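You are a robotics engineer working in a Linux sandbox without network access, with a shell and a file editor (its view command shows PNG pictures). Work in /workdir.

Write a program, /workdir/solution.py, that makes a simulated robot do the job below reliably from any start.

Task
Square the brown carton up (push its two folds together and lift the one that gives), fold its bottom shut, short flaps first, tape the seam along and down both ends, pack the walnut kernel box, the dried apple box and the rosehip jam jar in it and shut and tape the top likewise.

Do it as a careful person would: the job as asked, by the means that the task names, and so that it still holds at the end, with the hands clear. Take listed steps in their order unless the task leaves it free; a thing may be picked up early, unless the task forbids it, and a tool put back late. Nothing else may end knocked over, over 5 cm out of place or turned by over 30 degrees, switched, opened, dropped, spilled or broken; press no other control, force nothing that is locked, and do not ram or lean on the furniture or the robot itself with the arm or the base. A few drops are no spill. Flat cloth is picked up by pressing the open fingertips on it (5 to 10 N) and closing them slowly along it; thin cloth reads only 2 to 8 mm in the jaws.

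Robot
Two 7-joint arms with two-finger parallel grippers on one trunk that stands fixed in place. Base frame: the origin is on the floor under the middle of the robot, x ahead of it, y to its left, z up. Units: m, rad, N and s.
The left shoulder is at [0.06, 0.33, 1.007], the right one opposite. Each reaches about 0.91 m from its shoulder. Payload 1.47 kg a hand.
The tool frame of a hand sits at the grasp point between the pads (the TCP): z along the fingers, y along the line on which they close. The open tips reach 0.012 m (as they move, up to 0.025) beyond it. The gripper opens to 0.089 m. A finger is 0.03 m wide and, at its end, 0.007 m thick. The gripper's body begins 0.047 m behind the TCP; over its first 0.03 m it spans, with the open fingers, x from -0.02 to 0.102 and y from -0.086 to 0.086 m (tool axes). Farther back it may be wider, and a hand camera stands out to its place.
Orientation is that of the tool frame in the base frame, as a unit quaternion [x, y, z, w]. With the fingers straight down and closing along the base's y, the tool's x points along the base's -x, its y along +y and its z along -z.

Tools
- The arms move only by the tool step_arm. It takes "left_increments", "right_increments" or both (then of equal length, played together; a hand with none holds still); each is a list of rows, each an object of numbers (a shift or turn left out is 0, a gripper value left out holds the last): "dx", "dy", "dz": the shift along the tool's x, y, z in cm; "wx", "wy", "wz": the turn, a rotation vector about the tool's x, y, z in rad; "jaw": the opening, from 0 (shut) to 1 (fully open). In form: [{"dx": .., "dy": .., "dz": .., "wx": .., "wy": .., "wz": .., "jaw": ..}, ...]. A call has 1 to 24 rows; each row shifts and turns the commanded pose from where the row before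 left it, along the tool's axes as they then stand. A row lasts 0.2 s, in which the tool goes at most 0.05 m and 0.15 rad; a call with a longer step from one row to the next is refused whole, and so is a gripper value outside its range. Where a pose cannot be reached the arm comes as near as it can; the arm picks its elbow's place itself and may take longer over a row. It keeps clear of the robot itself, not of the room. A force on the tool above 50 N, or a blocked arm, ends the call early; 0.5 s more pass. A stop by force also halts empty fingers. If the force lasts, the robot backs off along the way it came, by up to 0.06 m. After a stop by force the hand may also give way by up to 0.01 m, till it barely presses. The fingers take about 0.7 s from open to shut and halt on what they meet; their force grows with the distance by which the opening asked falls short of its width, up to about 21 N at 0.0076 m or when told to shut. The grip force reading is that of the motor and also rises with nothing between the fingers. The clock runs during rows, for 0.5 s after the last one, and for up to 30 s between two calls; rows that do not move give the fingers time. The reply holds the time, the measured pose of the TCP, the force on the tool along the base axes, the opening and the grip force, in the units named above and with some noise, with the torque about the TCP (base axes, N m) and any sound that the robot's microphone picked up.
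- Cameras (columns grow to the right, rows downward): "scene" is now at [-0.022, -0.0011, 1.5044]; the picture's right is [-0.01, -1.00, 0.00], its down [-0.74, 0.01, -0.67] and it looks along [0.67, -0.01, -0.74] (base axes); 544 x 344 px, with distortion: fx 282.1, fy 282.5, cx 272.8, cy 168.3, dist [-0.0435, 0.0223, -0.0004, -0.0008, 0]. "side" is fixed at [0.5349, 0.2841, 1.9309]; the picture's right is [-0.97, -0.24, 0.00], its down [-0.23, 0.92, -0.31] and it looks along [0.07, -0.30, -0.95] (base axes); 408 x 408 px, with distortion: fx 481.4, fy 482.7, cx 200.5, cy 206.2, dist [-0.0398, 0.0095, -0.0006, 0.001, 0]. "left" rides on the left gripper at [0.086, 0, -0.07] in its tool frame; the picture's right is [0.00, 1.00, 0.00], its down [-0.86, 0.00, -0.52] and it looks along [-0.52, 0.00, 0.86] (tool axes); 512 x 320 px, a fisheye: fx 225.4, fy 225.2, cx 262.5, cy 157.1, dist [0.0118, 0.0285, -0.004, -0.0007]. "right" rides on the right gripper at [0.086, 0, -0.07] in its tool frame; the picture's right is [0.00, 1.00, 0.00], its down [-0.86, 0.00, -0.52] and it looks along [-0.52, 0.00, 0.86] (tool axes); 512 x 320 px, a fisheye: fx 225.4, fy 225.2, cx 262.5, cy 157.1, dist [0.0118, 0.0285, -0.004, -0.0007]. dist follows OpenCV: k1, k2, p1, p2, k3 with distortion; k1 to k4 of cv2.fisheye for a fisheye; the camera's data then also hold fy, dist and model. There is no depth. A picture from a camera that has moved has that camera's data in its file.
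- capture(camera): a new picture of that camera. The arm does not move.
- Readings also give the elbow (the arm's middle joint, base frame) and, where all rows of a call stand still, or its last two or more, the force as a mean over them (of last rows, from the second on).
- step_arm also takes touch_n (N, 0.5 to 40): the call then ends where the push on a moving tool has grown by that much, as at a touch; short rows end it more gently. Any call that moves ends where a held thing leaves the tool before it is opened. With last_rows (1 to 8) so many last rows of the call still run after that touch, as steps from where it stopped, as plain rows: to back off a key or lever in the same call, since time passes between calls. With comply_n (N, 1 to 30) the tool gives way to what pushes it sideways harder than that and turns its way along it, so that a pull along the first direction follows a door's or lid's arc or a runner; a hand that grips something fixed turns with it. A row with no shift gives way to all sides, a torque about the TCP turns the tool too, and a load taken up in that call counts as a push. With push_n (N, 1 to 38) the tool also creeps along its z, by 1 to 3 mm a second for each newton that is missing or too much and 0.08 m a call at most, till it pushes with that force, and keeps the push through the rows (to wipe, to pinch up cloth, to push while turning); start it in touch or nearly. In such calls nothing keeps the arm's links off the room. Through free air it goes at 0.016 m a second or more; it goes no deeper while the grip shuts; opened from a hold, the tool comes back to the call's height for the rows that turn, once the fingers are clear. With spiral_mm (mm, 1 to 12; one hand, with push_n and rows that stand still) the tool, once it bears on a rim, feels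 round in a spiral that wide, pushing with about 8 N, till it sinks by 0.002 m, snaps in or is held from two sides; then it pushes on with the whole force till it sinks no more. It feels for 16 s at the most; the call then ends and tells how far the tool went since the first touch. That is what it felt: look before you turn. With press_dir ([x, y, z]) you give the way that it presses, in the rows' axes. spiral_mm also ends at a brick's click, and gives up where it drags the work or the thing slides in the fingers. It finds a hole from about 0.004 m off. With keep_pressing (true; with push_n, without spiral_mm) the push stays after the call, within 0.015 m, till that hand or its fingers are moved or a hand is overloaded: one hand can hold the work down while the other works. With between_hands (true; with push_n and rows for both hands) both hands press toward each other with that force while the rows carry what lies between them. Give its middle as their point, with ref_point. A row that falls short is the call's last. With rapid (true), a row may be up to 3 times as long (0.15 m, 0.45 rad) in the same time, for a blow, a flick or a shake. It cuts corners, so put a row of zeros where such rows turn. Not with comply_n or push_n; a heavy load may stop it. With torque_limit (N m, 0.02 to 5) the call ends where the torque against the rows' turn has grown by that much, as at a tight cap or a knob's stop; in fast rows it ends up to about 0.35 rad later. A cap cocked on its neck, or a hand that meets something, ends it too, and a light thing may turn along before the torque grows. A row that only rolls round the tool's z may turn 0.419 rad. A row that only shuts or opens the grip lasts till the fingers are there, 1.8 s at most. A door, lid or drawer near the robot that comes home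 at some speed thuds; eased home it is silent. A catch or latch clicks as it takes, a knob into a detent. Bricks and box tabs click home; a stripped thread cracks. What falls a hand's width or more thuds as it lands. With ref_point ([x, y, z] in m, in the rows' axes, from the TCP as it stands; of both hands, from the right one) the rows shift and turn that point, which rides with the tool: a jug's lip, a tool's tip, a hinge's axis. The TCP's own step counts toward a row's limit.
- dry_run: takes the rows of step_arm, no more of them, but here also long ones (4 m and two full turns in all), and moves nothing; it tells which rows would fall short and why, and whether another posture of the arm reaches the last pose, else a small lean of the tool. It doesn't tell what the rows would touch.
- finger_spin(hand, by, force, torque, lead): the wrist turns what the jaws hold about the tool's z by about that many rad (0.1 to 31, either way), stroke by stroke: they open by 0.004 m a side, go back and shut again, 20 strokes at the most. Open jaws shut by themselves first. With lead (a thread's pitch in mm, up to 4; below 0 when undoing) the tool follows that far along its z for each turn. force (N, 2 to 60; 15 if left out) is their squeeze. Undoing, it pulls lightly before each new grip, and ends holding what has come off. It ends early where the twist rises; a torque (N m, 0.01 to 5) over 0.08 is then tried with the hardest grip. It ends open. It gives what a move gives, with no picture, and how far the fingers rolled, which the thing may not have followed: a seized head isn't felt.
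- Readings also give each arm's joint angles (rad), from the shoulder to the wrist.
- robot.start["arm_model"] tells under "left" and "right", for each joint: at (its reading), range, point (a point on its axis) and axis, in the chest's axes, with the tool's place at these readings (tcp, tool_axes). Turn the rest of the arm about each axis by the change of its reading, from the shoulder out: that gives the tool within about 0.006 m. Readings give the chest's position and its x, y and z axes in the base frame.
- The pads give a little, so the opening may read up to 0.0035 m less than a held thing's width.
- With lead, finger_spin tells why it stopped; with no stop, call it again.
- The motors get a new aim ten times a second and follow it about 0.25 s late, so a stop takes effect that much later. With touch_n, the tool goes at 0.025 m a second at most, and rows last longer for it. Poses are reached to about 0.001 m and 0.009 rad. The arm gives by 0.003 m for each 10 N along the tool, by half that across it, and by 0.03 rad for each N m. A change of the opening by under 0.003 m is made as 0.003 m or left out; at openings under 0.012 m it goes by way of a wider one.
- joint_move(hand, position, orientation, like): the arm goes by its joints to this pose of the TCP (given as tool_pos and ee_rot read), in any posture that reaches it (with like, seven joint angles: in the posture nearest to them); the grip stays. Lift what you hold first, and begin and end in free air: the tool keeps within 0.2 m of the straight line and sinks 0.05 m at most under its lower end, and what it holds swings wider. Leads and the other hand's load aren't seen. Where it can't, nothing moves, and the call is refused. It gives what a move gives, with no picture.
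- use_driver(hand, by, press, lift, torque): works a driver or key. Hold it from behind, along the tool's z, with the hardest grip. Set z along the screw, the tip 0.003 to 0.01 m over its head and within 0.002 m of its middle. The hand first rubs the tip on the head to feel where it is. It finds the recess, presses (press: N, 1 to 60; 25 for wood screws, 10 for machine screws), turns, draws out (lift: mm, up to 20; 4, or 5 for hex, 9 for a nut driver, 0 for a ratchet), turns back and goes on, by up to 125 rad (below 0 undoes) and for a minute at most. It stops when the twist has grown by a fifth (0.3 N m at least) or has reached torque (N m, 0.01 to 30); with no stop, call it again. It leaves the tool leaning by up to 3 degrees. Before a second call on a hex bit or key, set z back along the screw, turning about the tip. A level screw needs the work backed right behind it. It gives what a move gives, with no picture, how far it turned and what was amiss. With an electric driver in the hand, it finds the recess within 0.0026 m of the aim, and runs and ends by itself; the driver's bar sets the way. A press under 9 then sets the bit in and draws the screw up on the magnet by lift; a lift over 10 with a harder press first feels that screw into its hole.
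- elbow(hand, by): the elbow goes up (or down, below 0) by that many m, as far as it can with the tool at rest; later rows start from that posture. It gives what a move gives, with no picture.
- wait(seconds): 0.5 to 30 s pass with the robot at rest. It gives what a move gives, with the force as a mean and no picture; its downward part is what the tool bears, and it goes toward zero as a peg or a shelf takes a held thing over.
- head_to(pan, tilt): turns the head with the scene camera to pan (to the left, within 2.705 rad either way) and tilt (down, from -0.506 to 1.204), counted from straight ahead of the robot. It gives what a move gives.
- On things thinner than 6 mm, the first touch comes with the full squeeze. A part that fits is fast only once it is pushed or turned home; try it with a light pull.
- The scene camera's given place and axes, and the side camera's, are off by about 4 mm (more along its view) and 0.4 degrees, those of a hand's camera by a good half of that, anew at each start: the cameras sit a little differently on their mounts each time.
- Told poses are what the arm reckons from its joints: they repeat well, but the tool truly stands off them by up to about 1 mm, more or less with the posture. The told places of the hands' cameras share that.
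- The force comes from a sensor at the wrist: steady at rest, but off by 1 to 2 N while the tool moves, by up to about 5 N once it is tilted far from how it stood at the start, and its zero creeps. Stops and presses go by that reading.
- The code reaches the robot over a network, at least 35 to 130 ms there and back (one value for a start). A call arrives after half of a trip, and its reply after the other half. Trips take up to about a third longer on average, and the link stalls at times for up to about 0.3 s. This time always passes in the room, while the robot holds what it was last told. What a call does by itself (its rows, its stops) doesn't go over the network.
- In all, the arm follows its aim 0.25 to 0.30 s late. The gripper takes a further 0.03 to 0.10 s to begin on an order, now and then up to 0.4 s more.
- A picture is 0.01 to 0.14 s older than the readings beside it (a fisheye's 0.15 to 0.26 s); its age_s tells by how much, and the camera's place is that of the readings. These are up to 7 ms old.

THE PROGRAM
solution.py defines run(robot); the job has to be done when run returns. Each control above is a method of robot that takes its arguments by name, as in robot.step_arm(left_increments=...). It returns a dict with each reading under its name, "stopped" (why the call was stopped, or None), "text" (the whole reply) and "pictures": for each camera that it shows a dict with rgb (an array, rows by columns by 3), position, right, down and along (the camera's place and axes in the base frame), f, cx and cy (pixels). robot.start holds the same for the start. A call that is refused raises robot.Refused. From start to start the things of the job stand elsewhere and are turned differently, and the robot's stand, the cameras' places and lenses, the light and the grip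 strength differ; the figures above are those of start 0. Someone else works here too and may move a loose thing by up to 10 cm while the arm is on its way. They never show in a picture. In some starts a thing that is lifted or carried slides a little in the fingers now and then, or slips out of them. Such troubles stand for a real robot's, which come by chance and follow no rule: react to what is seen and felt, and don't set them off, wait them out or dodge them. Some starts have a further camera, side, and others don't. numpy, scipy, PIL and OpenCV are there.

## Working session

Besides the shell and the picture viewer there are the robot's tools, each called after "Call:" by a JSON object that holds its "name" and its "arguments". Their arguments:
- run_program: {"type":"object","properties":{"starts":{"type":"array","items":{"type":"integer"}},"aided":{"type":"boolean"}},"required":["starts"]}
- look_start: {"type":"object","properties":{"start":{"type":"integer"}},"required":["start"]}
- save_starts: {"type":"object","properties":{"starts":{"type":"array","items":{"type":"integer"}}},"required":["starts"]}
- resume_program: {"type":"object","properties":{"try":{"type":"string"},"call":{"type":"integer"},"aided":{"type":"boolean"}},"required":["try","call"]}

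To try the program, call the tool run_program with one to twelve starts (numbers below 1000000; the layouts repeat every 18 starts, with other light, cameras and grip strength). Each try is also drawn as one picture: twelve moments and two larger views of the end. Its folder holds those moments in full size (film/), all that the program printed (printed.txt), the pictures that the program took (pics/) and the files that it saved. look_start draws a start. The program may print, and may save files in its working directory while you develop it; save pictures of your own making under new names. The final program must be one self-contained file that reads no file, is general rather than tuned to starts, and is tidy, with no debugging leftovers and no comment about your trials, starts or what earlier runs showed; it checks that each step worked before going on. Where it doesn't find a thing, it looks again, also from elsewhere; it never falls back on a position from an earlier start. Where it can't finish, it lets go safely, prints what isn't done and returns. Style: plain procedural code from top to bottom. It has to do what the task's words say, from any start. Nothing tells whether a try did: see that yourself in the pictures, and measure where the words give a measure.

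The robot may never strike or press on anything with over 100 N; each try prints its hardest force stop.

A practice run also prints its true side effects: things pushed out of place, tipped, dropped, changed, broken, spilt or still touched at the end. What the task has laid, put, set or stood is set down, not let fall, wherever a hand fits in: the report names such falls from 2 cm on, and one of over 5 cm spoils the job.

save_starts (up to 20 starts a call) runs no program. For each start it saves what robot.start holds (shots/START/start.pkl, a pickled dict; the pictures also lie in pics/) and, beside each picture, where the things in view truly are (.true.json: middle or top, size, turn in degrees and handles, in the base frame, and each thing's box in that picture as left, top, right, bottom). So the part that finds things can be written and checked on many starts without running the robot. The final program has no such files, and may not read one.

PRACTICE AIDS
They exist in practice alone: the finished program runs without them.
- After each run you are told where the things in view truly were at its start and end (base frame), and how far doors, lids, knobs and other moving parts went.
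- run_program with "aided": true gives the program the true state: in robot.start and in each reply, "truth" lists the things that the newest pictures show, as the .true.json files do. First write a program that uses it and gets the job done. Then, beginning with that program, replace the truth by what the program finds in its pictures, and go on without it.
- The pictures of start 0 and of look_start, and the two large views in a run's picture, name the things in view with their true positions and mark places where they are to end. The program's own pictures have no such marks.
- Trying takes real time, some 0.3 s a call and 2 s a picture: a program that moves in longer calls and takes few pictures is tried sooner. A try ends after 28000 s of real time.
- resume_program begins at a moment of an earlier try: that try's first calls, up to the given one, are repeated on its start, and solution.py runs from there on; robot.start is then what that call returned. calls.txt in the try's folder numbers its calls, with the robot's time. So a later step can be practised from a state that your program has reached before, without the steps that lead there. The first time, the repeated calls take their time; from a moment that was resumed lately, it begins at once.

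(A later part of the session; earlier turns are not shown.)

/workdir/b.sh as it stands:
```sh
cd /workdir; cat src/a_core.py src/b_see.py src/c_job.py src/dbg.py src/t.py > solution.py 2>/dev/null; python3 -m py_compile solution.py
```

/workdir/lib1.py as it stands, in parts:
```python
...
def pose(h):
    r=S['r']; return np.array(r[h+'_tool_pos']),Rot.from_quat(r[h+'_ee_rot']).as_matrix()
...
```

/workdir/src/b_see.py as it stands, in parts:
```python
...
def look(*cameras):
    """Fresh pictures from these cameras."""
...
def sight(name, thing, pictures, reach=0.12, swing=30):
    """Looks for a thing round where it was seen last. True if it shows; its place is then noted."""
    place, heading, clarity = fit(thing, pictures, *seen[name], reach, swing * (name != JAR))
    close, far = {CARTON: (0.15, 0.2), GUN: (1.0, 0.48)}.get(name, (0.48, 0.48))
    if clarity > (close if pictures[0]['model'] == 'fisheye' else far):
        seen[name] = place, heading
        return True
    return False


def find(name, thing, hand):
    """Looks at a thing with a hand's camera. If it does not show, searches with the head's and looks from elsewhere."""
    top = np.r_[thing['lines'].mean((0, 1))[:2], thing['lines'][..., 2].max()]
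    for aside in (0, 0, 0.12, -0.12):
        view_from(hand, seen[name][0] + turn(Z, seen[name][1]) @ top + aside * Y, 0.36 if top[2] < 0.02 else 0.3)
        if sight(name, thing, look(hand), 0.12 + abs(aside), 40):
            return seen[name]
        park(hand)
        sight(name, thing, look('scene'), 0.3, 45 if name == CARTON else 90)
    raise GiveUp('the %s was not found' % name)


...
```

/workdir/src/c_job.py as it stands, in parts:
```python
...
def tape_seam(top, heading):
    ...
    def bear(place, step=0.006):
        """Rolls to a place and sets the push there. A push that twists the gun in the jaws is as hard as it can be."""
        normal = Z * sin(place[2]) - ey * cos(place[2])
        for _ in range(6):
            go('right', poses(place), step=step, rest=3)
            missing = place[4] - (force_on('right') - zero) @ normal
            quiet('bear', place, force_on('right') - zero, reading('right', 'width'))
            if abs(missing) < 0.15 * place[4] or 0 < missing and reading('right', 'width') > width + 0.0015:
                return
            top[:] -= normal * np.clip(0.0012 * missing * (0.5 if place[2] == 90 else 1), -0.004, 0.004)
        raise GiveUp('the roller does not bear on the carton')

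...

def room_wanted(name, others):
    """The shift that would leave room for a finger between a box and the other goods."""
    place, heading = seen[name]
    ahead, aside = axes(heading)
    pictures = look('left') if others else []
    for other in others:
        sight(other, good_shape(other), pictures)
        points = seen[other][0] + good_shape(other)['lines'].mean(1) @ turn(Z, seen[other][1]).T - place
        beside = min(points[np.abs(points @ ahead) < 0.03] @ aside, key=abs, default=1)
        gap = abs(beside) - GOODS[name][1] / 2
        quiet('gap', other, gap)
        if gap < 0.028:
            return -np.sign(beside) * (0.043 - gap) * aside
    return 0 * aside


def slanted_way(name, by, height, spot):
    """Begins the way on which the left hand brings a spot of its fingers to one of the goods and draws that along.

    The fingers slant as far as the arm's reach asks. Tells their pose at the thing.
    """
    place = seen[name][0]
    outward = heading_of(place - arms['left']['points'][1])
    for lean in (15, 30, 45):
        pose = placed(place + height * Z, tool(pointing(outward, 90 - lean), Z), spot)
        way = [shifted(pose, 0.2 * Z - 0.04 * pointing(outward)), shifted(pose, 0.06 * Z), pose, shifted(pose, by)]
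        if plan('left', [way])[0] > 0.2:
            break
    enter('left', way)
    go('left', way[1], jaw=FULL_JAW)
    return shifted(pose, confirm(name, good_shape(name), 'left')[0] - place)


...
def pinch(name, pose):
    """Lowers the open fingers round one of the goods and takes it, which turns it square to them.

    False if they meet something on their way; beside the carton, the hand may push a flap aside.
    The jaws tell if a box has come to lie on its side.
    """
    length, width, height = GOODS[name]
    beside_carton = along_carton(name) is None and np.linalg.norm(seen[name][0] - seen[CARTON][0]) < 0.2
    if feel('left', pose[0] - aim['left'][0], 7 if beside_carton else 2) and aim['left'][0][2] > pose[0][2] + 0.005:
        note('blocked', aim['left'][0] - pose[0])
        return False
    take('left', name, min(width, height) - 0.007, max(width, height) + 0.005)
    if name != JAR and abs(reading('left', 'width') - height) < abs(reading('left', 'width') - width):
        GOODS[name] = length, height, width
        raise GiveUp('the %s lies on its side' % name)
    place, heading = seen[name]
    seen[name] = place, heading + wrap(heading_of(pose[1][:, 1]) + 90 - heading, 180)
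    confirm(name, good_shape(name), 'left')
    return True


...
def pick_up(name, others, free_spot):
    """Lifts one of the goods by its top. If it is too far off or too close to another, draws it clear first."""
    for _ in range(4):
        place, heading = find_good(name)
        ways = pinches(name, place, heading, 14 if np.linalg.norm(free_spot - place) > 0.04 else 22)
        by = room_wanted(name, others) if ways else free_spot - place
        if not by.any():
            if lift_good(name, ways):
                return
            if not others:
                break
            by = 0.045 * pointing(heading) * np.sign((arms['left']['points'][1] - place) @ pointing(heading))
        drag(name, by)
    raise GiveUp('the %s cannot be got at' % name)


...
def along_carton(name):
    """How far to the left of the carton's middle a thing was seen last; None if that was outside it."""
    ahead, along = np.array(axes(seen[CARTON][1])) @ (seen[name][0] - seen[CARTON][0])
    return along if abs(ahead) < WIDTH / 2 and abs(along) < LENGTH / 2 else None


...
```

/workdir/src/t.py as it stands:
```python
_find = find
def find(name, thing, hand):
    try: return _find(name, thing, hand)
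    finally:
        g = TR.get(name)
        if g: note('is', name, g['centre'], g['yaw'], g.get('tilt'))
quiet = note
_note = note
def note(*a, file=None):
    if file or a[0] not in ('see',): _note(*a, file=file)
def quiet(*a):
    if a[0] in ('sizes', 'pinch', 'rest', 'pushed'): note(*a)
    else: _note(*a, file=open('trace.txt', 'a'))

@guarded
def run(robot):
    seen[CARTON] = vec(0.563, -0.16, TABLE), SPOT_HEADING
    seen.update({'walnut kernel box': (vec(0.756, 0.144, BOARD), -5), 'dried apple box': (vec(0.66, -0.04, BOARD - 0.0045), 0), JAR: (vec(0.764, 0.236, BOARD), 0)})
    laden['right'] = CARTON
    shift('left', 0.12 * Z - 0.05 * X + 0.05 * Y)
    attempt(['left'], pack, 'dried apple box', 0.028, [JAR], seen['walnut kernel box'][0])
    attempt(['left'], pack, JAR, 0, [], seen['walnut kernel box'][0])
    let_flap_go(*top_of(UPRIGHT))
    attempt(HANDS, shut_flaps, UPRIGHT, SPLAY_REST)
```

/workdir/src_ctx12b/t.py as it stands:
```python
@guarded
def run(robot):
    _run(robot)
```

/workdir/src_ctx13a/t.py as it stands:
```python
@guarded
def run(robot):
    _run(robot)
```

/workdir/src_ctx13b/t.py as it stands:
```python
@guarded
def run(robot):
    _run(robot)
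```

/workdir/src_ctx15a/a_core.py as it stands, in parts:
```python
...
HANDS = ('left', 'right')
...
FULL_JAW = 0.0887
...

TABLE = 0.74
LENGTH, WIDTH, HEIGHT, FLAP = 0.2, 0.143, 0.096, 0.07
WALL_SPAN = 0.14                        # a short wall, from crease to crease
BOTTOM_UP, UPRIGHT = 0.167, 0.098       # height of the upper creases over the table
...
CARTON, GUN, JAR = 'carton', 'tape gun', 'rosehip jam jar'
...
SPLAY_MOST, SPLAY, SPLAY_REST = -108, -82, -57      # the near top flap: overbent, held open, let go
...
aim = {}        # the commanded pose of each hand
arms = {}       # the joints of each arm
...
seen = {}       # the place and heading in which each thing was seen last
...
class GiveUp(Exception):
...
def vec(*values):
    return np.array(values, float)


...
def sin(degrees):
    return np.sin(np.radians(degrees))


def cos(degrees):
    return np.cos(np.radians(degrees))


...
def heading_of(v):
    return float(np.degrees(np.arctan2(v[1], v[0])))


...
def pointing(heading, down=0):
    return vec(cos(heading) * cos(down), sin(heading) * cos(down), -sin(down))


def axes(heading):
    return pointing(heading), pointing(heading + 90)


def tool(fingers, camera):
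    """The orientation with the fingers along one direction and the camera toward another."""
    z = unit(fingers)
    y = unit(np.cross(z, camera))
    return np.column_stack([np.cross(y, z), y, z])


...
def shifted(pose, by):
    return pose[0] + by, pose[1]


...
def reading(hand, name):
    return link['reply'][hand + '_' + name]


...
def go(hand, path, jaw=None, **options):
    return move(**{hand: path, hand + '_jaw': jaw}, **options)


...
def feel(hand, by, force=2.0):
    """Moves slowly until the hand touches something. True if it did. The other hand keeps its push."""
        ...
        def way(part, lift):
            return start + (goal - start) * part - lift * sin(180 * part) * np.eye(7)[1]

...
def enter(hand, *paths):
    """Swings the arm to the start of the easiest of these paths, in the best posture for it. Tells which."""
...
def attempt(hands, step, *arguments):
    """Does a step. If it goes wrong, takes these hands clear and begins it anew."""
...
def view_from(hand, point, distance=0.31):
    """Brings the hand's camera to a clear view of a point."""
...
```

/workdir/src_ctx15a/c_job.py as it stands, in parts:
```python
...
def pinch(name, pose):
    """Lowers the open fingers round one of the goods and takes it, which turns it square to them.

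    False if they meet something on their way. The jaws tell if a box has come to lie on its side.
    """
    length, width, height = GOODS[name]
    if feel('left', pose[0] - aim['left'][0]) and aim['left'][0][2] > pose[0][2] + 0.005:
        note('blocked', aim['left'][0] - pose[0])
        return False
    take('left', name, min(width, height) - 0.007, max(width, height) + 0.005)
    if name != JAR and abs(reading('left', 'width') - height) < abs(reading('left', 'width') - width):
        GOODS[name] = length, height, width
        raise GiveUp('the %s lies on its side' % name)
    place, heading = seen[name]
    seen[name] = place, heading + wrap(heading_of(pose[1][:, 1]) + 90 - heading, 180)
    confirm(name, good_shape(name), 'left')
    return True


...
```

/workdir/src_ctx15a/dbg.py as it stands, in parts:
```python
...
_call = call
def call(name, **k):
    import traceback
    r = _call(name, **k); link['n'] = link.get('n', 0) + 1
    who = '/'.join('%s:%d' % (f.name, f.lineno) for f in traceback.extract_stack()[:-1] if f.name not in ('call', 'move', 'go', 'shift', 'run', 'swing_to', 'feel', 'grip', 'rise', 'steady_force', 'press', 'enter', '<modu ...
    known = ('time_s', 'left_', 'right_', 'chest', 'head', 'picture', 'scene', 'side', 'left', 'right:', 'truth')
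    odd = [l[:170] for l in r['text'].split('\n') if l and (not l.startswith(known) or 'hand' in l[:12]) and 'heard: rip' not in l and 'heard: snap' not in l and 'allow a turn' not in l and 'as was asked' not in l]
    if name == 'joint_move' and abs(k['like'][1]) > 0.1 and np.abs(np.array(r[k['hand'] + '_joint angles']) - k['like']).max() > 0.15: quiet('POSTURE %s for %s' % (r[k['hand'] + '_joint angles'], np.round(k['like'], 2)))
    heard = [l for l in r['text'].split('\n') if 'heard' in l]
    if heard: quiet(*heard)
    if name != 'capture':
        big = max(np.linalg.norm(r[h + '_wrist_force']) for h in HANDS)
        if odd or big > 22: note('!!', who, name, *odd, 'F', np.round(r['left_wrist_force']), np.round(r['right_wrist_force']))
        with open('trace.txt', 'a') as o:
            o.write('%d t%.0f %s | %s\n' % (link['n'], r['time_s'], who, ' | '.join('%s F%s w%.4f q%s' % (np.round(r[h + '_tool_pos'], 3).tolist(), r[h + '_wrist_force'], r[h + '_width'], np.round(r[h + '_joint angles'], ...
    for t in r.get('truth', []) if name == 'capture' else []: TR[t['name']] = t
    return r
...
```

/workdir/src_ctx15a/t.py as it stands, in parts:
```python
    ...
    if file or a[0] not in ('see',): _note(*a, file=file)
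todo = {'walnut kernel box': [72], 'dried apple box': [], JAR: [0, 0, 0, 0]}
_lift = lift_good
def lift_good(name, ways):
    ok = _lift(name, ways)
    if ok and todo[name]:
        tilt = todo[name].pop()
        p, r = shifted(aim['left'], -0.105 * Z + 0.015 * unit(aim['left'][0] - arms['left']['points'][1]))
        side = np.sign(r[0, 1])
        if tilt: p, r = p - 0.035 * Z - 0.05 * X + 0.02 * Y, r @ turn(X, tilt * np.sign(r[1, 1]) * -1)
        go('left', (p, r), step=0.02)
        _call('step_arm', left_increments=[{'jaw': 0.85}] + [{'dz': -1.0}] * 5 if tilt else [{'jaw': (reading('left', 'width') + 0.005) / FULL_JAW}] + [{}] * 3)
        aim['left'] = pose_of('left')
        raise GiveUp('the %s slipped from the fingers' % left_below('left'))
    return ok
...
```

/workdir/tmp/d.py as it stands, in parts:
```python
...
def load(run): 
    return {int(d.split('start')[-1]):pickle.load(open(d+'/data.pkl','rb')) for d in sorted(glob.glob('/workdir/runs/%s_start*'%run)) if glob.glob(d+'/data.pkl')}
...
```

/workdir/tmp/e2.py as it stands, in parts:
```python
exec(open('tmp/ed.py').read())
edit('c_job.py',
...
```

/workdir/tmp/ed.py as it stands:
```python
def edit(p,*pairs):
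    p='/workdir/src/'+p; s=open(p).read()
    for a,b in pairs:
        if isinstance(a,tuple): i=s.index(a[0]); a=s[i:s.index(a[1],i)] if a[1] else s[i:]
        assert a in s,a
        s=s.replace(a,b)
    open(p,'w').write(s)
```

View /workdir/tmp/a.png

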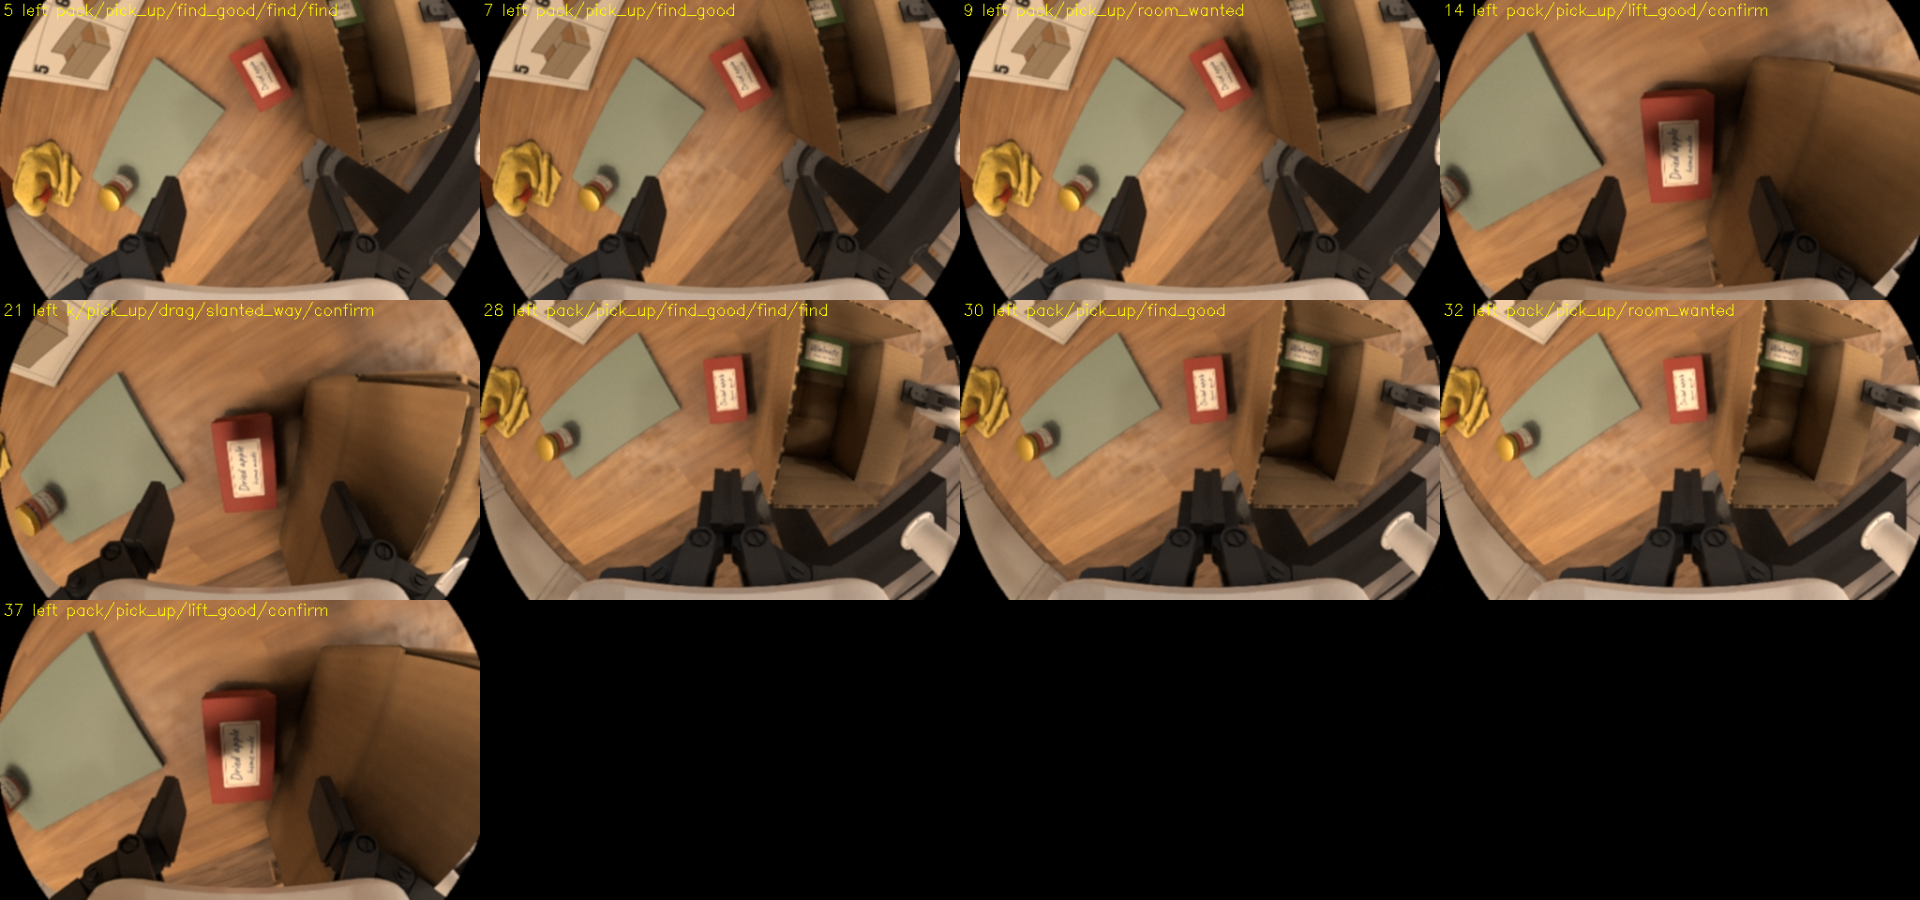

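```bash
cd /workdir; cat > tmp/e3.py <<'EOF'
exec(open('tmp/ed.py').read())
edit('c_job.py',
('''    False if they meet something on their way; beside the carton, the hand may push a flap aside.
    The jaws tell if a box has come to lie on its side.
''', '''    False if they meet something on their way. The jaws tell if a box has come to lie on its side.
'''),
('''    beside_carton = along_carton(name) is None and np.linalg.norm(seen[name][0] - seen[CARTON][0]) < 0.2
    if feel('left', pose[0] - aim['left'][0], 7 if beside_carton else 2) and''', '''    if feel('left', pose[0] - aim['left'][0]) and'''),
('''def room_wanted(name, others):''', '''def beside_carton(name):
    """How far a thing has to go to the left, if it lies so close behind the carton that the hand has no room; else 0."""
    ex, ey = axes(seen[CARTON][1])
    offset = seen[name][0] - seen[CARTON][0]
    gap = offset @ ex - WIDTH / 2
    return (0.125 - gap) / ex[1] if gap < 0.1 and abs(offset @ ey) < 0.14 else 0


def room_wanted(name, others):'''),
('''    The fingers slant as far as the arm's reach asks. Tells their pose at the thing.
    """
    place = seen[name][0]
    outward = heading_of(place - arms['left']['points'][1])
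    for lean in (15, 30, 45):
''', '''    The fingers slant as far as the arm's reach asks, and so that the hand clears the carton. Tells their pose at the thing.
    """
    place = seen[name][0]
    outward = -80 if beside_carton(name) else heading_of(place - arms['left']['points'][1])
    for lean in (45, 55) if beside_carton(name) else (15, 30, 45):
'''),
('''        by = room_wanted(name, others) if ways else free_spot - place
''', '''        if beside_carton(name):
            by = beside_carton(name) * (Y - 0.3 * X * (place[0] > 0.61))
        else:
            by = room_wanted(name, others) if ways else free_spot - place
'''),
('''If it is too far off or too close to another, draws it clear first."""''', '''If it is too far off or too close to something, draws it clear first."""'''))
EOF
python3 tmp/e3.py; sed -i "s/        if odd or big > 22: note/        odd = [l for l in odd if 'stops so far' not in l]\n        if odd or big > 22: note/" src/dbg.py; sh b.sh
python3 - <<'EOF'
import glob, json, numpy as np
ex=np.array([np.cos(np.radians(54)),np.sin(np.radians(54))]); ey=np.array([-ex[1],ex[0]]); c=np.array([0.61,-0.2])+0.065*ey
out=[]
for s in range(18):
    for f in glob.glob('/workdir/shots/%d/pics/*scene*.true.json'%s):
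        T=json.load(open(f)); T=T if isinstance(T,list) else T.get('things',T)
        for t in T:
            if any(k in t['name'] for k in ('walnut','apple','jam jar')):
                o=np.array(t['centre'][:2])-c; out.append((round(o@ex-0.0715,3),round(o@ey,3),s,t['name'],t['centre'][:2]))
for o in sorted(out)[:6]: print(o)
EOF
```

```text
(np.float64(0.092), np.float64(0.034), 1, 'rosehip jam jar', [0.626, -0.009])
(np.float64(0.133), np.float64(0.075), 12, 'dried apple box', [0.617, 0.048])
(np.float64(0.135), np.float64(-0.018), 13, 'dried apple box', [0.693, -0.005])
(np.float64(0.142), np.float64(0.078), 17, 'rosehip jam jar', [0.62, 0.057])
(np.float64(0.143), np.float64(0.096), 14, 'dried apple box', [0.606, 0.068])
(np.float64(0.154), np.float64(0.11), 0, 'dried apple box', [0.601, 0.085])
```

Call:
{"name": "resume_program", "arguments": {"try": "114_start93", "call": 363, "aided": true}}

```text
start 93: the program ran to its end; ended at 922 s after 152 calls; force stops 0; side effects: parcel back top is still touched; parcel front top is still touched; picture: runs/116_start93/film.png
truly, at the start (base frame, m): brown carton middle [0.642, -0.224, 0.742], turned -78.0 degrees; walnut kernel box middle [0.756, 0.144, 0.769], turned -5.0 degrees; brown carton inside top [0.601, -0.232, 0.813], turned -78.0 degrees; dried apple box middle [0.747, 0.049, 0.767], turned 0.0 degrees; rosehip jam jar middle [0.764, 0.236, 0.781], turned 5.0 degrees; brown carton left bottom flap middle [0.558, -0.21, 0.748], turned to 0.0 degrees (shut 90.0, open 0.0); brown carton front bottom flap middle [0.56, -0.241, 0.742], turned to 0.0 degrees (shut 90.0, open 0.0); brown carton back bottom flap middle [0.588, -0.378, 0.751], turned to 0.0 degrees (shut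 90.0, open 0.0); brown carton left wall middle [0.636, -0.194, 0.748], turned to 2.0 degrees (shut 90.0, open 0.0); brown carton back wall middle [0.67, -0.361, 0.751], turned to 178.0 degrees (shut 90.0, open 0.0)
truly, at the end (base frame, m): brown carton middle [0.648, -0.14, 0.79], turned -37.0 degrees; walnut kernel box middle [0.661, -0.249, 0.769], turned -125.0 degrees; brown carton inside top [0.604, -0.198, 0.75], turned -37.0 degrees; dried apple box middle [0.545, -0.165, 0.767], turned -126.0 degrees; rosehip jam jar middle [0.606, -0.204, 0.776], turned 20.0 degrees; brown carton left top flap middle [0.555, -0.157, 0.836], turned to 90.0 degrees (shut 90.0, open 0.0); brown carton left wall middle [0.525, -0.137, 0.792], turned to 87.6 degrees (shut 90.0, open 0.0); brown carton front top flap middle [0.627, -0.167, 0.839], turned to 90.1 degrees (shut 90.0, open 0.0); brown carton back top flap middle [0.588, -0.228, 0.84], turned to 90.3 degrees (shut 90.0, open 0.0); brown carton left bottom flap middle [0.554, -0.158, 0.747], turned to 89.6 degrees (shut 90.0, open 0.0); brown carton back wall middle [0.565, -0.257, 0.793], turned to 92.4 degrees (shut 90.0, open 0.0); brown carton front bottom flap middle [0.625, -0.169, 0.742], turned to 88.8 degrees (shut 90.0, open 0.0); brown carton back bottom flap middle [0.586, -0.23, 0.743], turned to 88.4 degrees (shut 90.0, open 0.0); brown carton right top flap middle [0.659, -0.239, 0.836], turned to 90.0 degrees (shut 90.0, open 0.0); brown carton right bottom flap middle [0.658, -0.24, 0.747], turned to 89.6 degrees (shut 90.0, open 0.0); brown carton right wall middle [0.688, -0.26, 0.792], turned to 87.6 degrees (shut 90.0, open 0.0)
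truly, parts that move: brown carton left bottom flap turns from 90 (shut) to 0 (open) degrees: 0 at the start, 0 to 89.6 on the way, 89.6 at the end; brown carton front bottom flap turns from 90 (shut) to 0 (open) degrees: 0 at the start, 0 to 89.5 on the way, 88.8 at the end; brown carton back bottom flap turns from 90 (shut) to 0 (open) degrees: 0 at the start, 0 to 88.7 on the way, 88.4 at the end; brown carton left wall turns from 90 (shut) to 0 (open) degrees: 2 at the start, 2 to 87.7 on the way, 87.6 at the end; brown carton back wall turns from 90 (shut) to 0 (open) degrees: 178 at the start, 92.3 to 178 on the way, 92.4 at the end; brown carton back top flap turns from 90 (shut) to 0 (open) degrees: -81.4 at the start, -81.4 to 90.3 on the way, 90.3 at the end; brown carton front top flap turns from 90 (shut) to 0 (open) degrees: 0.5 at the start, 0.4 to 90.3 on the way, 90.1 at the end; brown carton right top flap turns from 90 (shut) to 0 (open) degrees: -0 at the start, -0 to 109.3 on the way, 90 at the end
#5 is dried apple box [0.653 -0.0670 0.758] -28.0 0
#7 sizes dried apple box [[0.653 -0.0690 0.745] -27.6 1.4] [[0.662 -0.0645 0.745] -28.3 0.922]
#7 pinch dried apple box 7 6 0
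#15 dragged dried apple box [-0.0259 0.0865 0.0000] [-1.5 -3.2 5.1]
#21 is dried apple box [0.630 0.0110 0.758] -49.0 0
#23 sizes dried apple box [[0.630 0.0095 0.745] -49.0 1.6] [[0.624 0.0060 0.745] -49.7 0.870]
#23 pinch dried apple box 0 0 0
#41 high 0.0252 [0.400 -1.000 -2.2]
#42 high 0.0243 [0.500 -0.700 -1.000]
#43 high 0.0172 [-0.800 0.400 -1.100]
#44 rest dried apple box 0.0136 [-0.800 0.500 -1.200]
#52 pushed dried apple box [-0.600 0.400 -0.600] [-0.0039 0.0331]
#61 is rosehip jam jar [0.764 0.236 0.781] 5.0 0
#61 pinch rosehip jam jar 7 6 0
#75 !! attempt:474/pack:1832/pick_up:1759/lift_good:1745 step_arm stopped in row 5 (left hand): the held thing left the tool; the commanded pose is now the measured one F [-1.000 1.000 -1.000] [0.0000 -0.0000 -0.0000]
Trying again, because the rosehip jam jar slipped from the fingers.
#84 is rosehip jam jar [0.754 0.234 0.781] 4.0 0
#84 pinch rosehip jam jar 0 6 0
#102 rest rosehip jam jar -0.0053 [-1.200 0.200 -2.5]
#152 DONE
```

```bash
cd /workdir; python3 - <<'EOF'
exec(open('tmp/ed.py').read())
edit('c_job.py', ('if gap < 0.1 and abs', 'if gap < 0.083 and abs'),
('''    for _ in range(4):
        if feel('left', (level''', '''    for _ in range(6):
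        if feel('left', (level'''))
s=open('src_ctx15a/t.py').read().replace("JAR: [0, 0, 0, 0]", "JAR: []").replace("'dried apple box': []", "'dried apple box': [72]")
s=s.replace("todo = ", "def quiet(*a):\n    if a[0] in ('sizes', 'pinch', 'rest', 'pushed'): note(*a)\n    else: _note(*a, file=open('trace.txt', 'a'))\ntodo = ",1)
s+="    attempt(HANDS, shut_flaps, UPRIGHT, SPLAY_REST)\n"
open('src/t.py','w').write(s)
EOF
sh b.sh
```

```text
(no output)
```

Call:
{"name": "resume_program", "arguments": {"try": "112_start93", "call": 215, "aided": true}}

```text
start 93: the program ran to its end; ended at 817 s after 230 calls; force stops 0; side effects: parcel back top is still touched; parcel front top is still touched; picture: runs/117_start93/film.png
truly, at the start (base frame, m): brown carton middle [0.642, -0.224, 0.742], turned -78.0 degrees; walnut kernel box middle [0.756, 0.144, 0.769], turned -5.0 degrees; brown carton inside top [0.601, -0.232, 0.813], turned -78.0 degrees; dried apple box middle [0.747, 0.049, 0.767], turned 0.0 degrees; rosehip jam jar middle [0.764, 0.236, 0.781], turned 5.0 degrees; brown carton left bottom flap middle [0.558, -0.21, 0.748], turned to 0.0 degrees (shut 90.0, open 0.0); brown carton front bottom flap middle [0.56, -0.241, 0.742], turned to 0.0 degrees (shut 90.0, open 0.0); brown carton back bottom flap middle [0.588, -0.378, 0.751], turned to 0.0 degrees (shut 90.0, open 0.0); brown carton left wall middle [0.636, -0.194, 0.748], turned to 2.0 degrees (shut 90.0, open 0.0); brown carton back wall middle [0.67, -0.361, 0.751], turned to 178.0 degrees (shut 90.0, open 0.0)
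truly, at the end (base frame, m): brown carton middle [0.647, -0.141, 0.79], turned -37.0 degrees; walnut kernel box middle [0.658, -0.253, 0.769], turned -125.0 degrees; brown carton inside top [0.603, -0.198, 0.749], turned -37.0 degrees; dried apple box middle [0.543, -0.163, 0.766], turned -126.0 degrees; rosehip jam jar middle [0.603, -0.212, 0.778], turned 112.0 degrees; brown carton left top flap middle [0.554, -0.158, 0.835], turned to 90.0 degrees (shut 90.0, open 0.0); brown carton left wall middle [0.524, -0.138, 0.791], turned to 87.7 degrees (shut 90.0, open 0.0); brown carton front top flap middle [0.626, -0.168, 0.838], turned to 90.3 degrees (shut 90.0, open 0.0); brown carton back top flap middle [0.586, -0.229, 0.84], turned to 90.3 degrees (shut 90.0, open 0.0); brown carton left bottom flap middle [0.553, -0.159, 0.747], turned to 89.6 degrees (shut 90.0, open 0.0); brown carton back wall middle [0.564, -0.258, 0.792], turned to 92.3 degrees (shut 90.0, open 0.0); brown carton front bottom flap middle [0.625, -0.17, 0.742], turned to 89.1 degrees (shut 90.0, open 0.0); brown carton back bottom flap middle [0.585, -0.23, 0.743], turned to 89.0 degrees (shut 90.0, open 0.0); brown carton right top flap middle [0.658, -0.24, 0.835], turned to 90.0 degrees (shut 90.0, open 0.0); brown carton right bottom flap middle [0.657, -0.241, 0.747], turned to 89.6 degrees (shut 90.0, open 0.0); brown carton right wall middle [0.686, -0.261, 0.791], turned to 87.7 degrees (shut 90.0, open 0.0)
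truly, parts that move: brown carton left bottom flap turns from 90 (shut) to 0 (open) degrees: 0 at the start, 0 to 89.9 on the way, 89.6 at the end; brown carton front bottom flap turns from 90 (shut) to 0 (open) degrees: 0 at the start, 0 to 90.2 on the way, 89.1 at the end; brown carton back bottom flap turns from 90 (shut) to 0 (open) degrees: 0 at the start, 0 to 90.2 on the way, 89 at the end; brown carton left wall turns from 90 (shut) to 0 (open) degrees: 2 at the start, 2 to 87.7 on the way, 87.7 at the end; brown carton back wall turns from 90 (shut) to 0 (open) degrees: 178 at the start, 92.3 to 178 on the way, 92.3 at the end; brown carton left top flap turns from 90 (shut) to 0 (open) degrees: 0 at the start, -1.3 to 118 on the way, 90 at the end; brown carton right top flap turns from 90 (shut) to 0 (open) degrees: -0 at the start, -0 to 108.5 on the way, 90 at the end; brown carton back top flap turns from 90 (shut) to 0 (open) degrees: 1 at the start, -107.8 to 90.3 on the way, 90.3 at the end
#29 is walnut kernel box [0.756 0.144 0.769] -5.0 0
#31 sizes walnut kernel box [[0.756 0.143 0.749] -5.0 1.4] [[0.756 0.139 0.749] -5.0 1.105]
#31 pinch walnut kernel box 7 6 0
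Trying again, because the walnut kernel box slipped from the fingers.
#46 !! pack_goods:1855/attempt:481/withdraw:466 step_arm left hand out of reach, approached as far as the arm can: row 1 (row 1: the arm is stretched; short by 0.015 m and 0.0 rad) F [1.000 -0.0000 -0.0000] [-0.0000 -1.000 4.0]
#51 is walnut kernel box [0.699 0.210 0.769] 9.0 0
#53 sizes walnut kernel box [[0.699 0.210 0.744] 8.0 1.237] [[0.700 0.204 0.744] 8.7 1.058]
#53 pinch walnut kernel box 0 0 0
#74 rest walnut kernel box -0.0047 [-0.900 0.200 0.0000]
#82 pushed walnut kernel box [-1.000 0.700 0.100] [-0.0038 -0.0355]
#91 is dried apple box [0.747 0.0490 0.767] 1.000 0
#93 sizes dried apple box [[0.749 0.0485 0.749] 1.256 1.6] [[0.737 0.0550 0.749] -0.118 0.815]
#93 pinch dried apple box 7 6 0
#106 !! goods:1855/attempt:474/pack:1832/pick_up:1759/lift_good:1988 step_arm left hand out of reach, approached as far as the arm can: row 3 (row 3: the arm is stretched; short by 0.01 m and 0.087 rad) F [-0.0000 0.0000 -2.0] [0.0000 -0.0000 2.0]
Trying again, because the left hand cannot reach its place.
#116 is dried apple box [0.710 0.0720 0.767] 2.0 0
#118 sizes dried apple box [[0.711 0.0702 0.744] 2.4 1.6] [[0.710 0.0777 0.744] 2.4 0.903]
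#118 pinch dried apple box 0 0 0
#138 rest dried apple box -0.0033 [-1.000 0.200 0.0000]
#146 pushed dried apple box [-0.700 0.400 -0.600] [-0.0040 0.0340]
#155 is rosehip jam jar [0.764 0.236 0.781] 5.0 0
#155 pinch rosehip jam jar 7 6 0
#179 rest rosehip jam jar 0.0044 [-1.100 0.500 -2.1]
#229 DONE
```

```bash
cd /workdir; python3 - <<'EOF'
s=open('src/t.py').read()
a=s.index("        p, r = shifted(aim['left']"); b=s.index("        aim['left'] = pose_of")
s=s[:a]+"""        p = vec(0.585, 0.2, 0.797)
        ways = [[(p + 0.17 * Z, r), (p, r)] for r in (tool(pointing(-90, 24), sg * X) for sg in (1, -1))]
        way = ways[enter('left', *ways)]
        go('left', way[1], step=0.02)
        _call('step_arm', left_increments=[{'jaw': (reading('left', 'width') + 0.012) / FULL_JAW}] + [{}] * 3 + [{'dz': -0.5}] * 8)
"""+s[b:]
open('src/t.py','w').write(s)
EOF
sh b.sh
```

```text
(no output)
```

Call:
{"name": "resume_program", "arguments": {"try": "112_start93", "call": 215, "aided": true}}

```text
start 93: the program ran to its end; ended at 822 s after 242 calls; force stops 0; side effects: parcel back top is still touched; parcel front top is still touched; picture: runs/118_start93/film.png
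truly, at the start (base frame, m): brown carton middle [0.642, -0.224, 0.742], turned -78.0 degrees; walnut kernel box middle [0.756, 0.144, 0.769], turned -5.0 degrees; brown carton inside top [0.601, -0.232, 0.813], turned -78.0 degrees; dried apple box middle [0.747, 0.049, 0.767], turned 0.0 degrees; rosehip jam jar middle [0.764, 0.236, 0.781], turned 5.0 degrees; brown carton left bottom flap middle [0.558, -0.21, 0.748], turned to 0.0 degrees (shut 90.0, open 0.0); brown carton front bottom flap middle [0.56, -0.241, 0.742], turned to 0.0 degrees (shut 90.0, open 0.0); brown carton back bottom flap middle [0.588, -0.378, 0.751], turned to 0.0 degrees (shut 90.0, open 0.0); brown carton left wall middle [0.636, -0.194, 0.748], turned to 2.0 degrees (shut 90.0, open 0.0); brown carton back wall middle [0.67, -0.361, 0.751], turned to 178.0 degrees (shut 90.0, open 0.0)
truly, at the end (base frame, m): brown carton middle [0.647, -0.141, 0.79], turned -38.0 degrees; walnut kernel box middle [0.66, -0.249, 0.768], turned -125.0 degrees; brown carton inside top [0.602, -0.199, 0.749], turned -38.0 degrees; dried apple box middle [0.548, -0.161, 0.766], turned -128.0 degrees; rosehip jam jar middle [0.605, -0.213, 0.778], turned 108.0 degrees; brown carton left top flap middle [0.554, -0.158, 0.835], turned to 90.0 degrees (shut 90.0, open 0.0); brown carton left wall middle [0.524, -0.138, 0.791], turned to 87.7 degrees (shut 90.0, open 0.0); brown carton front top flap middle [0.625, -0.169, 0.838], turned to 90.3 degrees (shut 90.0, open 0.0); brown carton back top flap middle [0.585, -0.229, 0.84], turned to 90.3 degrees (shut 90.0, open 0.0); brown carton left bottom flap middle [0.553, -0.159, 0.747], turned to 89.6 degrees (shut 90.0, open 0.0); brown carton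 back wall middle [0.563, -0.258, 0.792], turned to 92.3 degrees (shut 90.0, open 0.0); brown carton front bottom flap middle [0.624, -0.17, 0.742], turned to 89.1 degrees (shut 90.0, open 0.0); brown carton back bottom flap middle [0.584, -0.231, 0.743], turned to 89.0 degrees (shut 90.0, open 0.0); brown carton right top flap middle [0.657, -0.241, 0.835], turned to 90.0 degrees (shut 90.0, open 0.0); brown carton right bottom flap middle [0.656, -0.242, 0.747], turned to 89.6 degrees (shut 90.0, open 0.0); brown carton right wall middle [0.685, -0.262, 0.791], turned to 87.7 degrees (shut 90.0, open 0.0)
truly, parts that move: brown carton left bottom flap turns from 90 (shut) to 0 (open) degrees: 0 at the start, 0 to 89.9 on the way, 89.6 at the end; brown carton front bottom flap turns from 90 (shut) to 0 (open) degrees: 0 at the start, 0 to 90.2 on the way, 89.1 at the end; brown carton back bottom flap turns from 90 (shut) to 0 (open) degrees: 0 at the start, 0 to 90.2 on the way, 89 at the end; brown carton left wall turns from 90 (shut) to 0 (open) degrees: 2 at the start, 2 to 87.7 on the way, 87.7 at the end; brown carton back wall turns from 90 (shut) to 0 (open) degrees: 178 at the start, 92.3 to 178 on the way, 92.3 at the end; brown carton left top flap turns from 90 (shut) to 0 (open) degrees: 0 at the start, -1.4 to 117.9 on the way, 90 at the end; brown carton right top flap turns from 90 (shut) to 0 (open) degrees: -0 at the start, -0 to 108.8 on the way, 90 at the end; brown carton back top flap turns from 90 (shut) to 0 (open) degrees: 1 at the start, -107.7 to 90.3 on the way, 90.3 at the end
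#29 is walnut kernel box [0.756 0.144 0.769] -5.0 0
#31 sizes walnut kernel box [[0.757 0.143 0.749] -5.0 1.4] [[0.756 0.139 0.749] -6.5 1.107]
#31 pinch walnut kernel box 7 6 0
Trying again, because the walnut kernel box slipped from the fingers.
#58 is walnut kernel box [0.580 0.156 0.760] -6.0 0
#60 sizes walnut kernel box [[0.582 0.157 0.744] -5.7 1.210] [[0.581 0.156 0.744] -6.5 1.028]
#60 pinch walnut kernel box 0 0 0
#62 UNSEEN pack_goods/pack/pick_up/room_wanted dried apple box (0.739 0.069 12) q0.44 moved 23 err -4 21 11.9 
#62 UNSEEN pack_goods/pack/pick_up/room_wanted rosehip jam jar (0.747 0.364 0) q0.14 moved 153 err -17 128 -0.0 
#81 rest walnut kernel box 0.0051 [-1.200 0.700 0.300]
#89 pushed walnut kernel box [-1.6 1.3 0.300] [-0.0049 -0.0363]
#98 is dried apple box [0.747 0.0490 0.767] 0.0000 0
#100 sizes dried apple box [[0.748 0.0485 0.749] 0.628 1.6] [[0.748 0.0555 0.749] 0.628 0.815]
#100 pinch dried apple box 7 6 0
Trying again, because the dried apple box slipped from the fingers.
#128 is dried apple box [0.581 0.159 0.758] -5.0 0
#130 sizes dried apple box [[0.582 0.159 0.744] -4.5 1.4] [[0.587 0.168 0.744] -4.5 0.848]
#130 pinch dried apple box 0 0 0
#132 UNSEEN pack_goods/pack/pick_up/room_wanted rosehip jam jar (0.634 0.117 0) q0.22 moved 170 err -130 -119 -0.0 
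#150 rest dried apple box 0.0066 [-1.100 0.300 0.100]
#158 pushed dried apple box [-0.900 0.600 -0.400] [-0.0043 0.0329]
#167 is rosehip jam jar [0.764 0.236 0.781] 5.0 0
#167 pinch rosehip jam jar 7 6 0
#190 rest rosehip jam jar 0.0036 [-0.900 0.300 -0.600]
#240 DONE
```

```bash
cd /workdir; python3 - <<'EOF'
s=open('src/t.py').read()
s=s.replace("p = vec(0.585, 0.2, 0.797)", "p = vec(0.54, 0.3, 0.786)").replace("tool(pointing(-90, 24), sg * X)", "tool(pointing(0, 6), sg * Y)").replace("[{'dz': -0.5}] * 8", "[{'dz': -0.3}] * 16").replace("+ 0.012) / FULL", "+ 0.007) / FULL")
open('src/t.py','w').write(s)
EOF
sh b.sh
```

```text
(no output)
```

Call:
{"name": "resume_program", "arguments": {"try": "112_start93", "call": 215, "aided": true}}

```text
start 93: the program ran to its end; ended at 1098 s after 474 calls; force stops 0; side effects: parcel rings on the floor; parcel back top is still touched; picture: runs/119_start93/film.png
truly, at the start (base frame, m): brown carton middle [0.642, -0.224, 0.742], turned -78.0 degrees; walnut kernel box middle [0.756, 0.144, 0.769], turned -5.0 degrees; brown carton inside top [0.601, -0.232, 0.813], turned -78.0 degrees; dried apple box middle [0.747, 0.049, 0.767], turned 0.0 degrees; rosehip jam jar middle [0.764, 0.236, 0.781], turned 5.0 degrees; brown carton left bottom flap middle [0.558, -0.21, 0.748], turned to 0.0 degrees (shut 90.0, open 0.0); brown carton front bottom flap middle [0.56, -0.241, 0.742], turned to 0.0 degrees (shut 90.0, open 0.0); brown carton back bottom flap middle [0.588, -0.378, 0.751], turned to 0.0 degrees (shut 90.0, open 0.0); brown carton left wall middle [0.636, -0.194, 0.748], turned to 2.0 degrees (shut 90.0, open 0.0); brown carton back wall middle [0.67, -0.361, 0.751],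 turned to 178.0 degrees (shut 90.0, open 0.0)
truly, at the end (base frame, m): brown carton middle [0.612, -0.103, 0.801], turned -40.0 degrees; walnut kernel box middle [0.62, -0.213, 0.772], turned 53.0 degrees; dried apple box middle [0.399, 0.379, 0.018], turned 141.0 degrees; rosehip jam jar middle [0.764, 0.236, 0.781], turned 5.0 degrees; brown carton back top flap middle [0.5, -0.247, 0.843], turned to -77.5 degrees (shut 90.0, open 0.0); brown carton back wall middle [0.525, -0.217, 0.79], turned to 92.6 degrees (shut 90.0, open 0.0); brown carton right top flap middle [0.642, -0.23, 0.875], turned to -0.0 degrees (shut 90.0, open 0.0); brown carton back bottom flap middle [0.55, -0.187, 0.742], turned to 85.5 degrees (shut 90.0, open 0.0); brown carton right wall middle [0.646, -0.226, 0.796], turned to 87.4 degrees (shut 90.0, open 0.0); brown carton right bottom flap middle [0.62, -0.201, 0.751], turned to 89.5 degrees (shut 90.0, open 0.0); brown carton left top flap middle [0.486, -0.1, 0.875], turned to 0.0 degrees (shut 90.0, open 0.0); brown carton left bottom flap middle [0.521, -0.114, 0.751], turned to 89.6 degrees (shut 90.0, open 0.0); brown carton left wall middle [0.49, -0.095, 0.796], turned to 87.4 degrees (shut 90.0, open 0.0); brown carton front bottom flap middle [0.592, -0.128, 0.749], turned to 88.2 degrees (shut 90.0, open 0.0); brown carton front top flap middle [0.607, -0.109, 0.885], turned to -0.0 degrees (shut 90.0, open 0.0); blue tape gun middle [0.727, -0.546, 0.769], turned 17.0 degrees
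truly, parts that move: brown carton left bottom flap turns from 90 (shut) to 0 (open) degrees: 0 at the start, 0 to 89.9 on the way, 89.6 at the end; brown carton front bottom flap turns from 90 (shut) to 0 (open) degrees: 0 at the start, 0 to 90.2 on the way, 88.2 at the end; brown carton back bottom flap turns from 90 (shut) to 0 (open) degrees: 0 at the start, 0 to 90.2 on the way, 85.5 at the end; brown carton left wall turns from 90 (shut) to 0 (open) degrees: 2 at the start, 2 to 87.5 on the way, 87.4 at the end; brown carton back wall turns from 90 (shut) to 0 (open) degrees: 178 at the start, 92.5 to 178 on the way, 92.6 at the end; brown carton left top flap turns from 90 (shut) to 0 (open) degrees: 0 at the start, 0 to 0 on the way, 0 at the end; brown carton right top flap turns from 90 (shut) to 0 (open) degrees: -0 at the start, -0 to -0 on the way, -0 at the end; brown carton back top flap turns from 90 (shut) to 0 (open) degrees: 1 at the start, -107.8 to 1 on the way, -77.5 at the end
208 0.220 59) q0.46 moved 259 err -235 81 -82.1 
#387 UNSEEN pack_goods/pack/pick_up/find_good/find/find dried apple box (0.457 0.304 -1) q0.32 moved 5 err 59 -74 38.3 
#394 UNSEEN pack_goods/pack/pick_up/find_good/find/find dried apple box (0.209 0.220 59) q0.46 moved 258 err -234 81 -82.1 
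#403 UNSEEN pack_goods/pack/pick_up/find_good/find/find dried apple box (0.401 0.419 -47) q0.35 moved 130 err -28 29 -8.2 
#409 UNSEEN pack_goods/pack/pick_up/find_good/find/find dried apple box (0.208 0.220 59) q0.48 moved 259 err -235 81 -82.1 
#418 UNSEEN pack_goods/pack/pick_up/find_good/find/find dried apple box (0.425 0.276 -36) q0.39 moved 38 err 82 -69 3.1 
#423 UNSEEN pack_goods/pack/pick_up/find_good/find/find dried apple box (0.209 0.220 59) q0.47 moved 258 err -234 81 -82.1 
#423 is dried apple box [0.399 0.379 0.0180] 141.0 180
Trying again, because the dried apple box was not found.
#434 UNSEEN pack_goods/pack/pick_up/find_good/find/find dried apple box (0.456 0.305 -1) q0.31 moved 5 err 58 -74 38.3 
#441 UNSEEN pack_goods/pack/pick_up/find_good/find/find dried apple box (0.209 0.220 59) q0.47 moved 258 err -234 81 -82.1 
#450 UNSEEN pack_goods/pack/pick_up/find_good/find/find dried apple box (0.457 0.305 -0) q0.31 moved 5 err 58 -74 38.9 
#460 refused left [0.128 1.194 2.3 2.8 -0.421 2.1 -2.7] it found no way there; nothing moved
#460 refused left [-0.0872 0.888 2.1 2.6 -0.396 2.0 -2.3] it found no way there; nothing moved
#460 refused left [-0.130 0.827 2.0 2.6 -0.391 2.0 -2.2] it found no way there; nothing moved
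#460 refused left [-0.0657 0.919 2.1 2.7 -0.399 2.1 -2.3] it found no way there; nothing moved
#460 refused left [-0.0010 1.011 2.2 2.7 -0.406 2.1 -2.4] it found no way there; nothing moved
#460 refused left [0.0636 1.102 2.2 2.8 -0.413 2.1 -2.5] it found no way there; nothing moved
#460 refused left [0.128 1.194 2.3 2.8 -0.421 2.1 -2.7] it found no way there; nothing moved
#460 refused left [-0.130 0.827 2.0 2.6 -0.391 2.0 -2.2] it found no way there; nothing moved
#460 refused left [-0.0657 0.919 2.1 2.7 -0.399 2.1 -2.3] it found no way there; nothing moved
#460 refused left [-0.0010 1.011 2.2 2.7 -0.406 2.1 -2.4] it found no way there; nothing moved
#460 refused left [0.0636 1.102 2.2 2.8 -0.413 2.1 -2.5] it found no way there; nothing moved
#460 refused left [0.128 1.194 2.3 2.8 -0.421 2.1 -2.7] it found no way there; nothing moved
#460 is dried apple box [0.399 0.379 0.0180] 141.0 180
#460 GIVEUP the left arm did not get into its posture
```

```bash
cd /workdir; grep -v "UNSEEN\|refused" runs/119_start93/printed.txt | cut -c1-200 | head -30
```

```text
#29 is walnut kernel box [0.756 0.144 0.769] -5.0 0
#31 sizes walnut kernel box [[0.756 0.143 0.749] -5.0 1.4] [[0.756 0.139 0.749] -5.0 1.102]
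#31 pinch walnut kernel box 7 6 0
#44 enter left 0 0.0053 [-2.3 0.260 2.4 2.8 -3.0 0.924 -1.8]
Trying again, because the walnut kernel box slipped from the fingers.
#74 is walnut kernel box [0.604 0.294 0.760] 84.0 0
#76 sizes walnut kernel box [[0.605 0.294 0.744] 84.0 1.4] [[0.610 0.293 0.744] 84.0 1.016]
#76 pinch walnut kernel box 0 0 0
#97 rest walnut kernel box 0.0068 [-1.3 0.500 0.600]
#105 pushed walnut kernel box [-1.8 1.200 -0.100] [-0.0043 -0.0363]
#114 is dried apple box [0.747 0.0490 0.767] 0.0000 0
#116 sizes dried apple box [[0.749 0.0485 0.749] 0.628 1.6] [[0.749 0.0555 0.749] 0.628 0.818]
#116 pinch dried apple box 7 6 0
#128 enter left 0 0.0053 [-2.3 0.260 2.4 2.8 -3.0 0.924 -1.8]
Trying again, because the dried apple box slipped from the fingers.
#144 is dried apple box [0.601 0.296 0.758] 84.0 0
#146 sizes dried apple box [[0.578 0.280 0.744] -4.5 0.522] [[0.569 0.271 0.744] 0.309 0.371]
#146 pinch dried apple box 0 0 0
#155 blocked [0.0006 0.0000 0.0068]
#164 dragged dried apple box [-0.0449 0.0035 0.0000] [1.3 0.300 5.0]
#170 is dried apple box [0.559 0.298 0.758] 80.0 0
#172 sizes dried apple box [[0.537 0.282 0.744] -7.6 0.668] [[0.532 0.275 0.744] -7.6 0.659]
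#172 pinch dried apple box 0 0 0
#181 blocked [0.0004 0.0002 0.0067]
#190 dragged dried apple box [-0.0446 0.0060 0.0000] [-1.7 0.900 4.3]
#195 is dried apple box [0.530 0.300 0.758] 74.0 0
#197 sizes dried apple box [[0.506 0.286 0.744] -13.3 0.658] [[0.499 0.279 0.744] -12.5 0.653]
#197 pinch dried apple box 0 0 0
#206 blocked [0.0007 -0.0001 0.0064]
#215 dragged dried apple box [-0.0436 0.0113 0.0000] [-1.100 0.600 0.100]
```

```bash
cd /workdir; python3 - <<'EOF'
exec(open('tmp/ed.py').read())
edit('a_core.py', ('TABLE = 0.74\n', 'TABLE, TABLE_EDGE = 0.74, 0.51          # its height, and how far ahead it begins\n'))
edit('b_see.py',
("    if clarity > (close if pictures[0]['model'] == 'fisheye' else far):", "    if clarity > (close if pictures[0]['model'] == 'fisheye' else far) and place[0] > TABLE_EDGE - 0.02:"),
("""    for aside in (0, 0, 0.12, -0.12):
        view_from(hand,""", """    swing = 45 if name == CARTON else 90
    for aside in (0, 0, 0.12, -0.12):
        view_from(hand,"""),
("look(hand), 0.12 + abs(aside), 40):", "look(hand), 0.12 + abs(aside), swing):"),
("look('scene'), 0.3, 45 if name == CARTON else 90)", "look('scene'), 0.3, swing)"))
edit('c_job.py',
("(Y - 0.3 * X * (place[0] > 0.61))", "(Y - 0.3 * X * (place[0] > TABLE_EDGE + 0.1))"),
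("""            by = 0.045 * pointing(heading) * np.sign((arms['left']['points'][1] - place) @ pointing(heading))
""", """            toward = arms['left']['points'][1] - place if place[0] > TABLE_EDGE + 0.11 else X
            by = 0.045 * pointing(heading) * np.sign(toward @ pointing(heading))
"""))
s=open('src/t.py').read()
s=s.replace("p = vec(0.54, 0.3, 0.786)", "p = vec(0.56, 0.3, 0.7835)").replace("pointing(0, 6)", "pointing(0, 15)").replace("+ 0.007) / FULL", "+ 0.005) / FULL").replace("[{'dz': -0.3}] * 16", "[{'dz': -0.2}] * 18")
s=s.replace("    attempt(HANDS, shut_flaps, UPRIGHT, SPLAY_REST)\n", "")
s=s.replace("    if file or a[0] not in ('see',)", "    if file or a[0] not in ('see', 'refused')")
open('src/t.py','w').write(s)
EOF
sh b.sh
```

```text
(no output)
```

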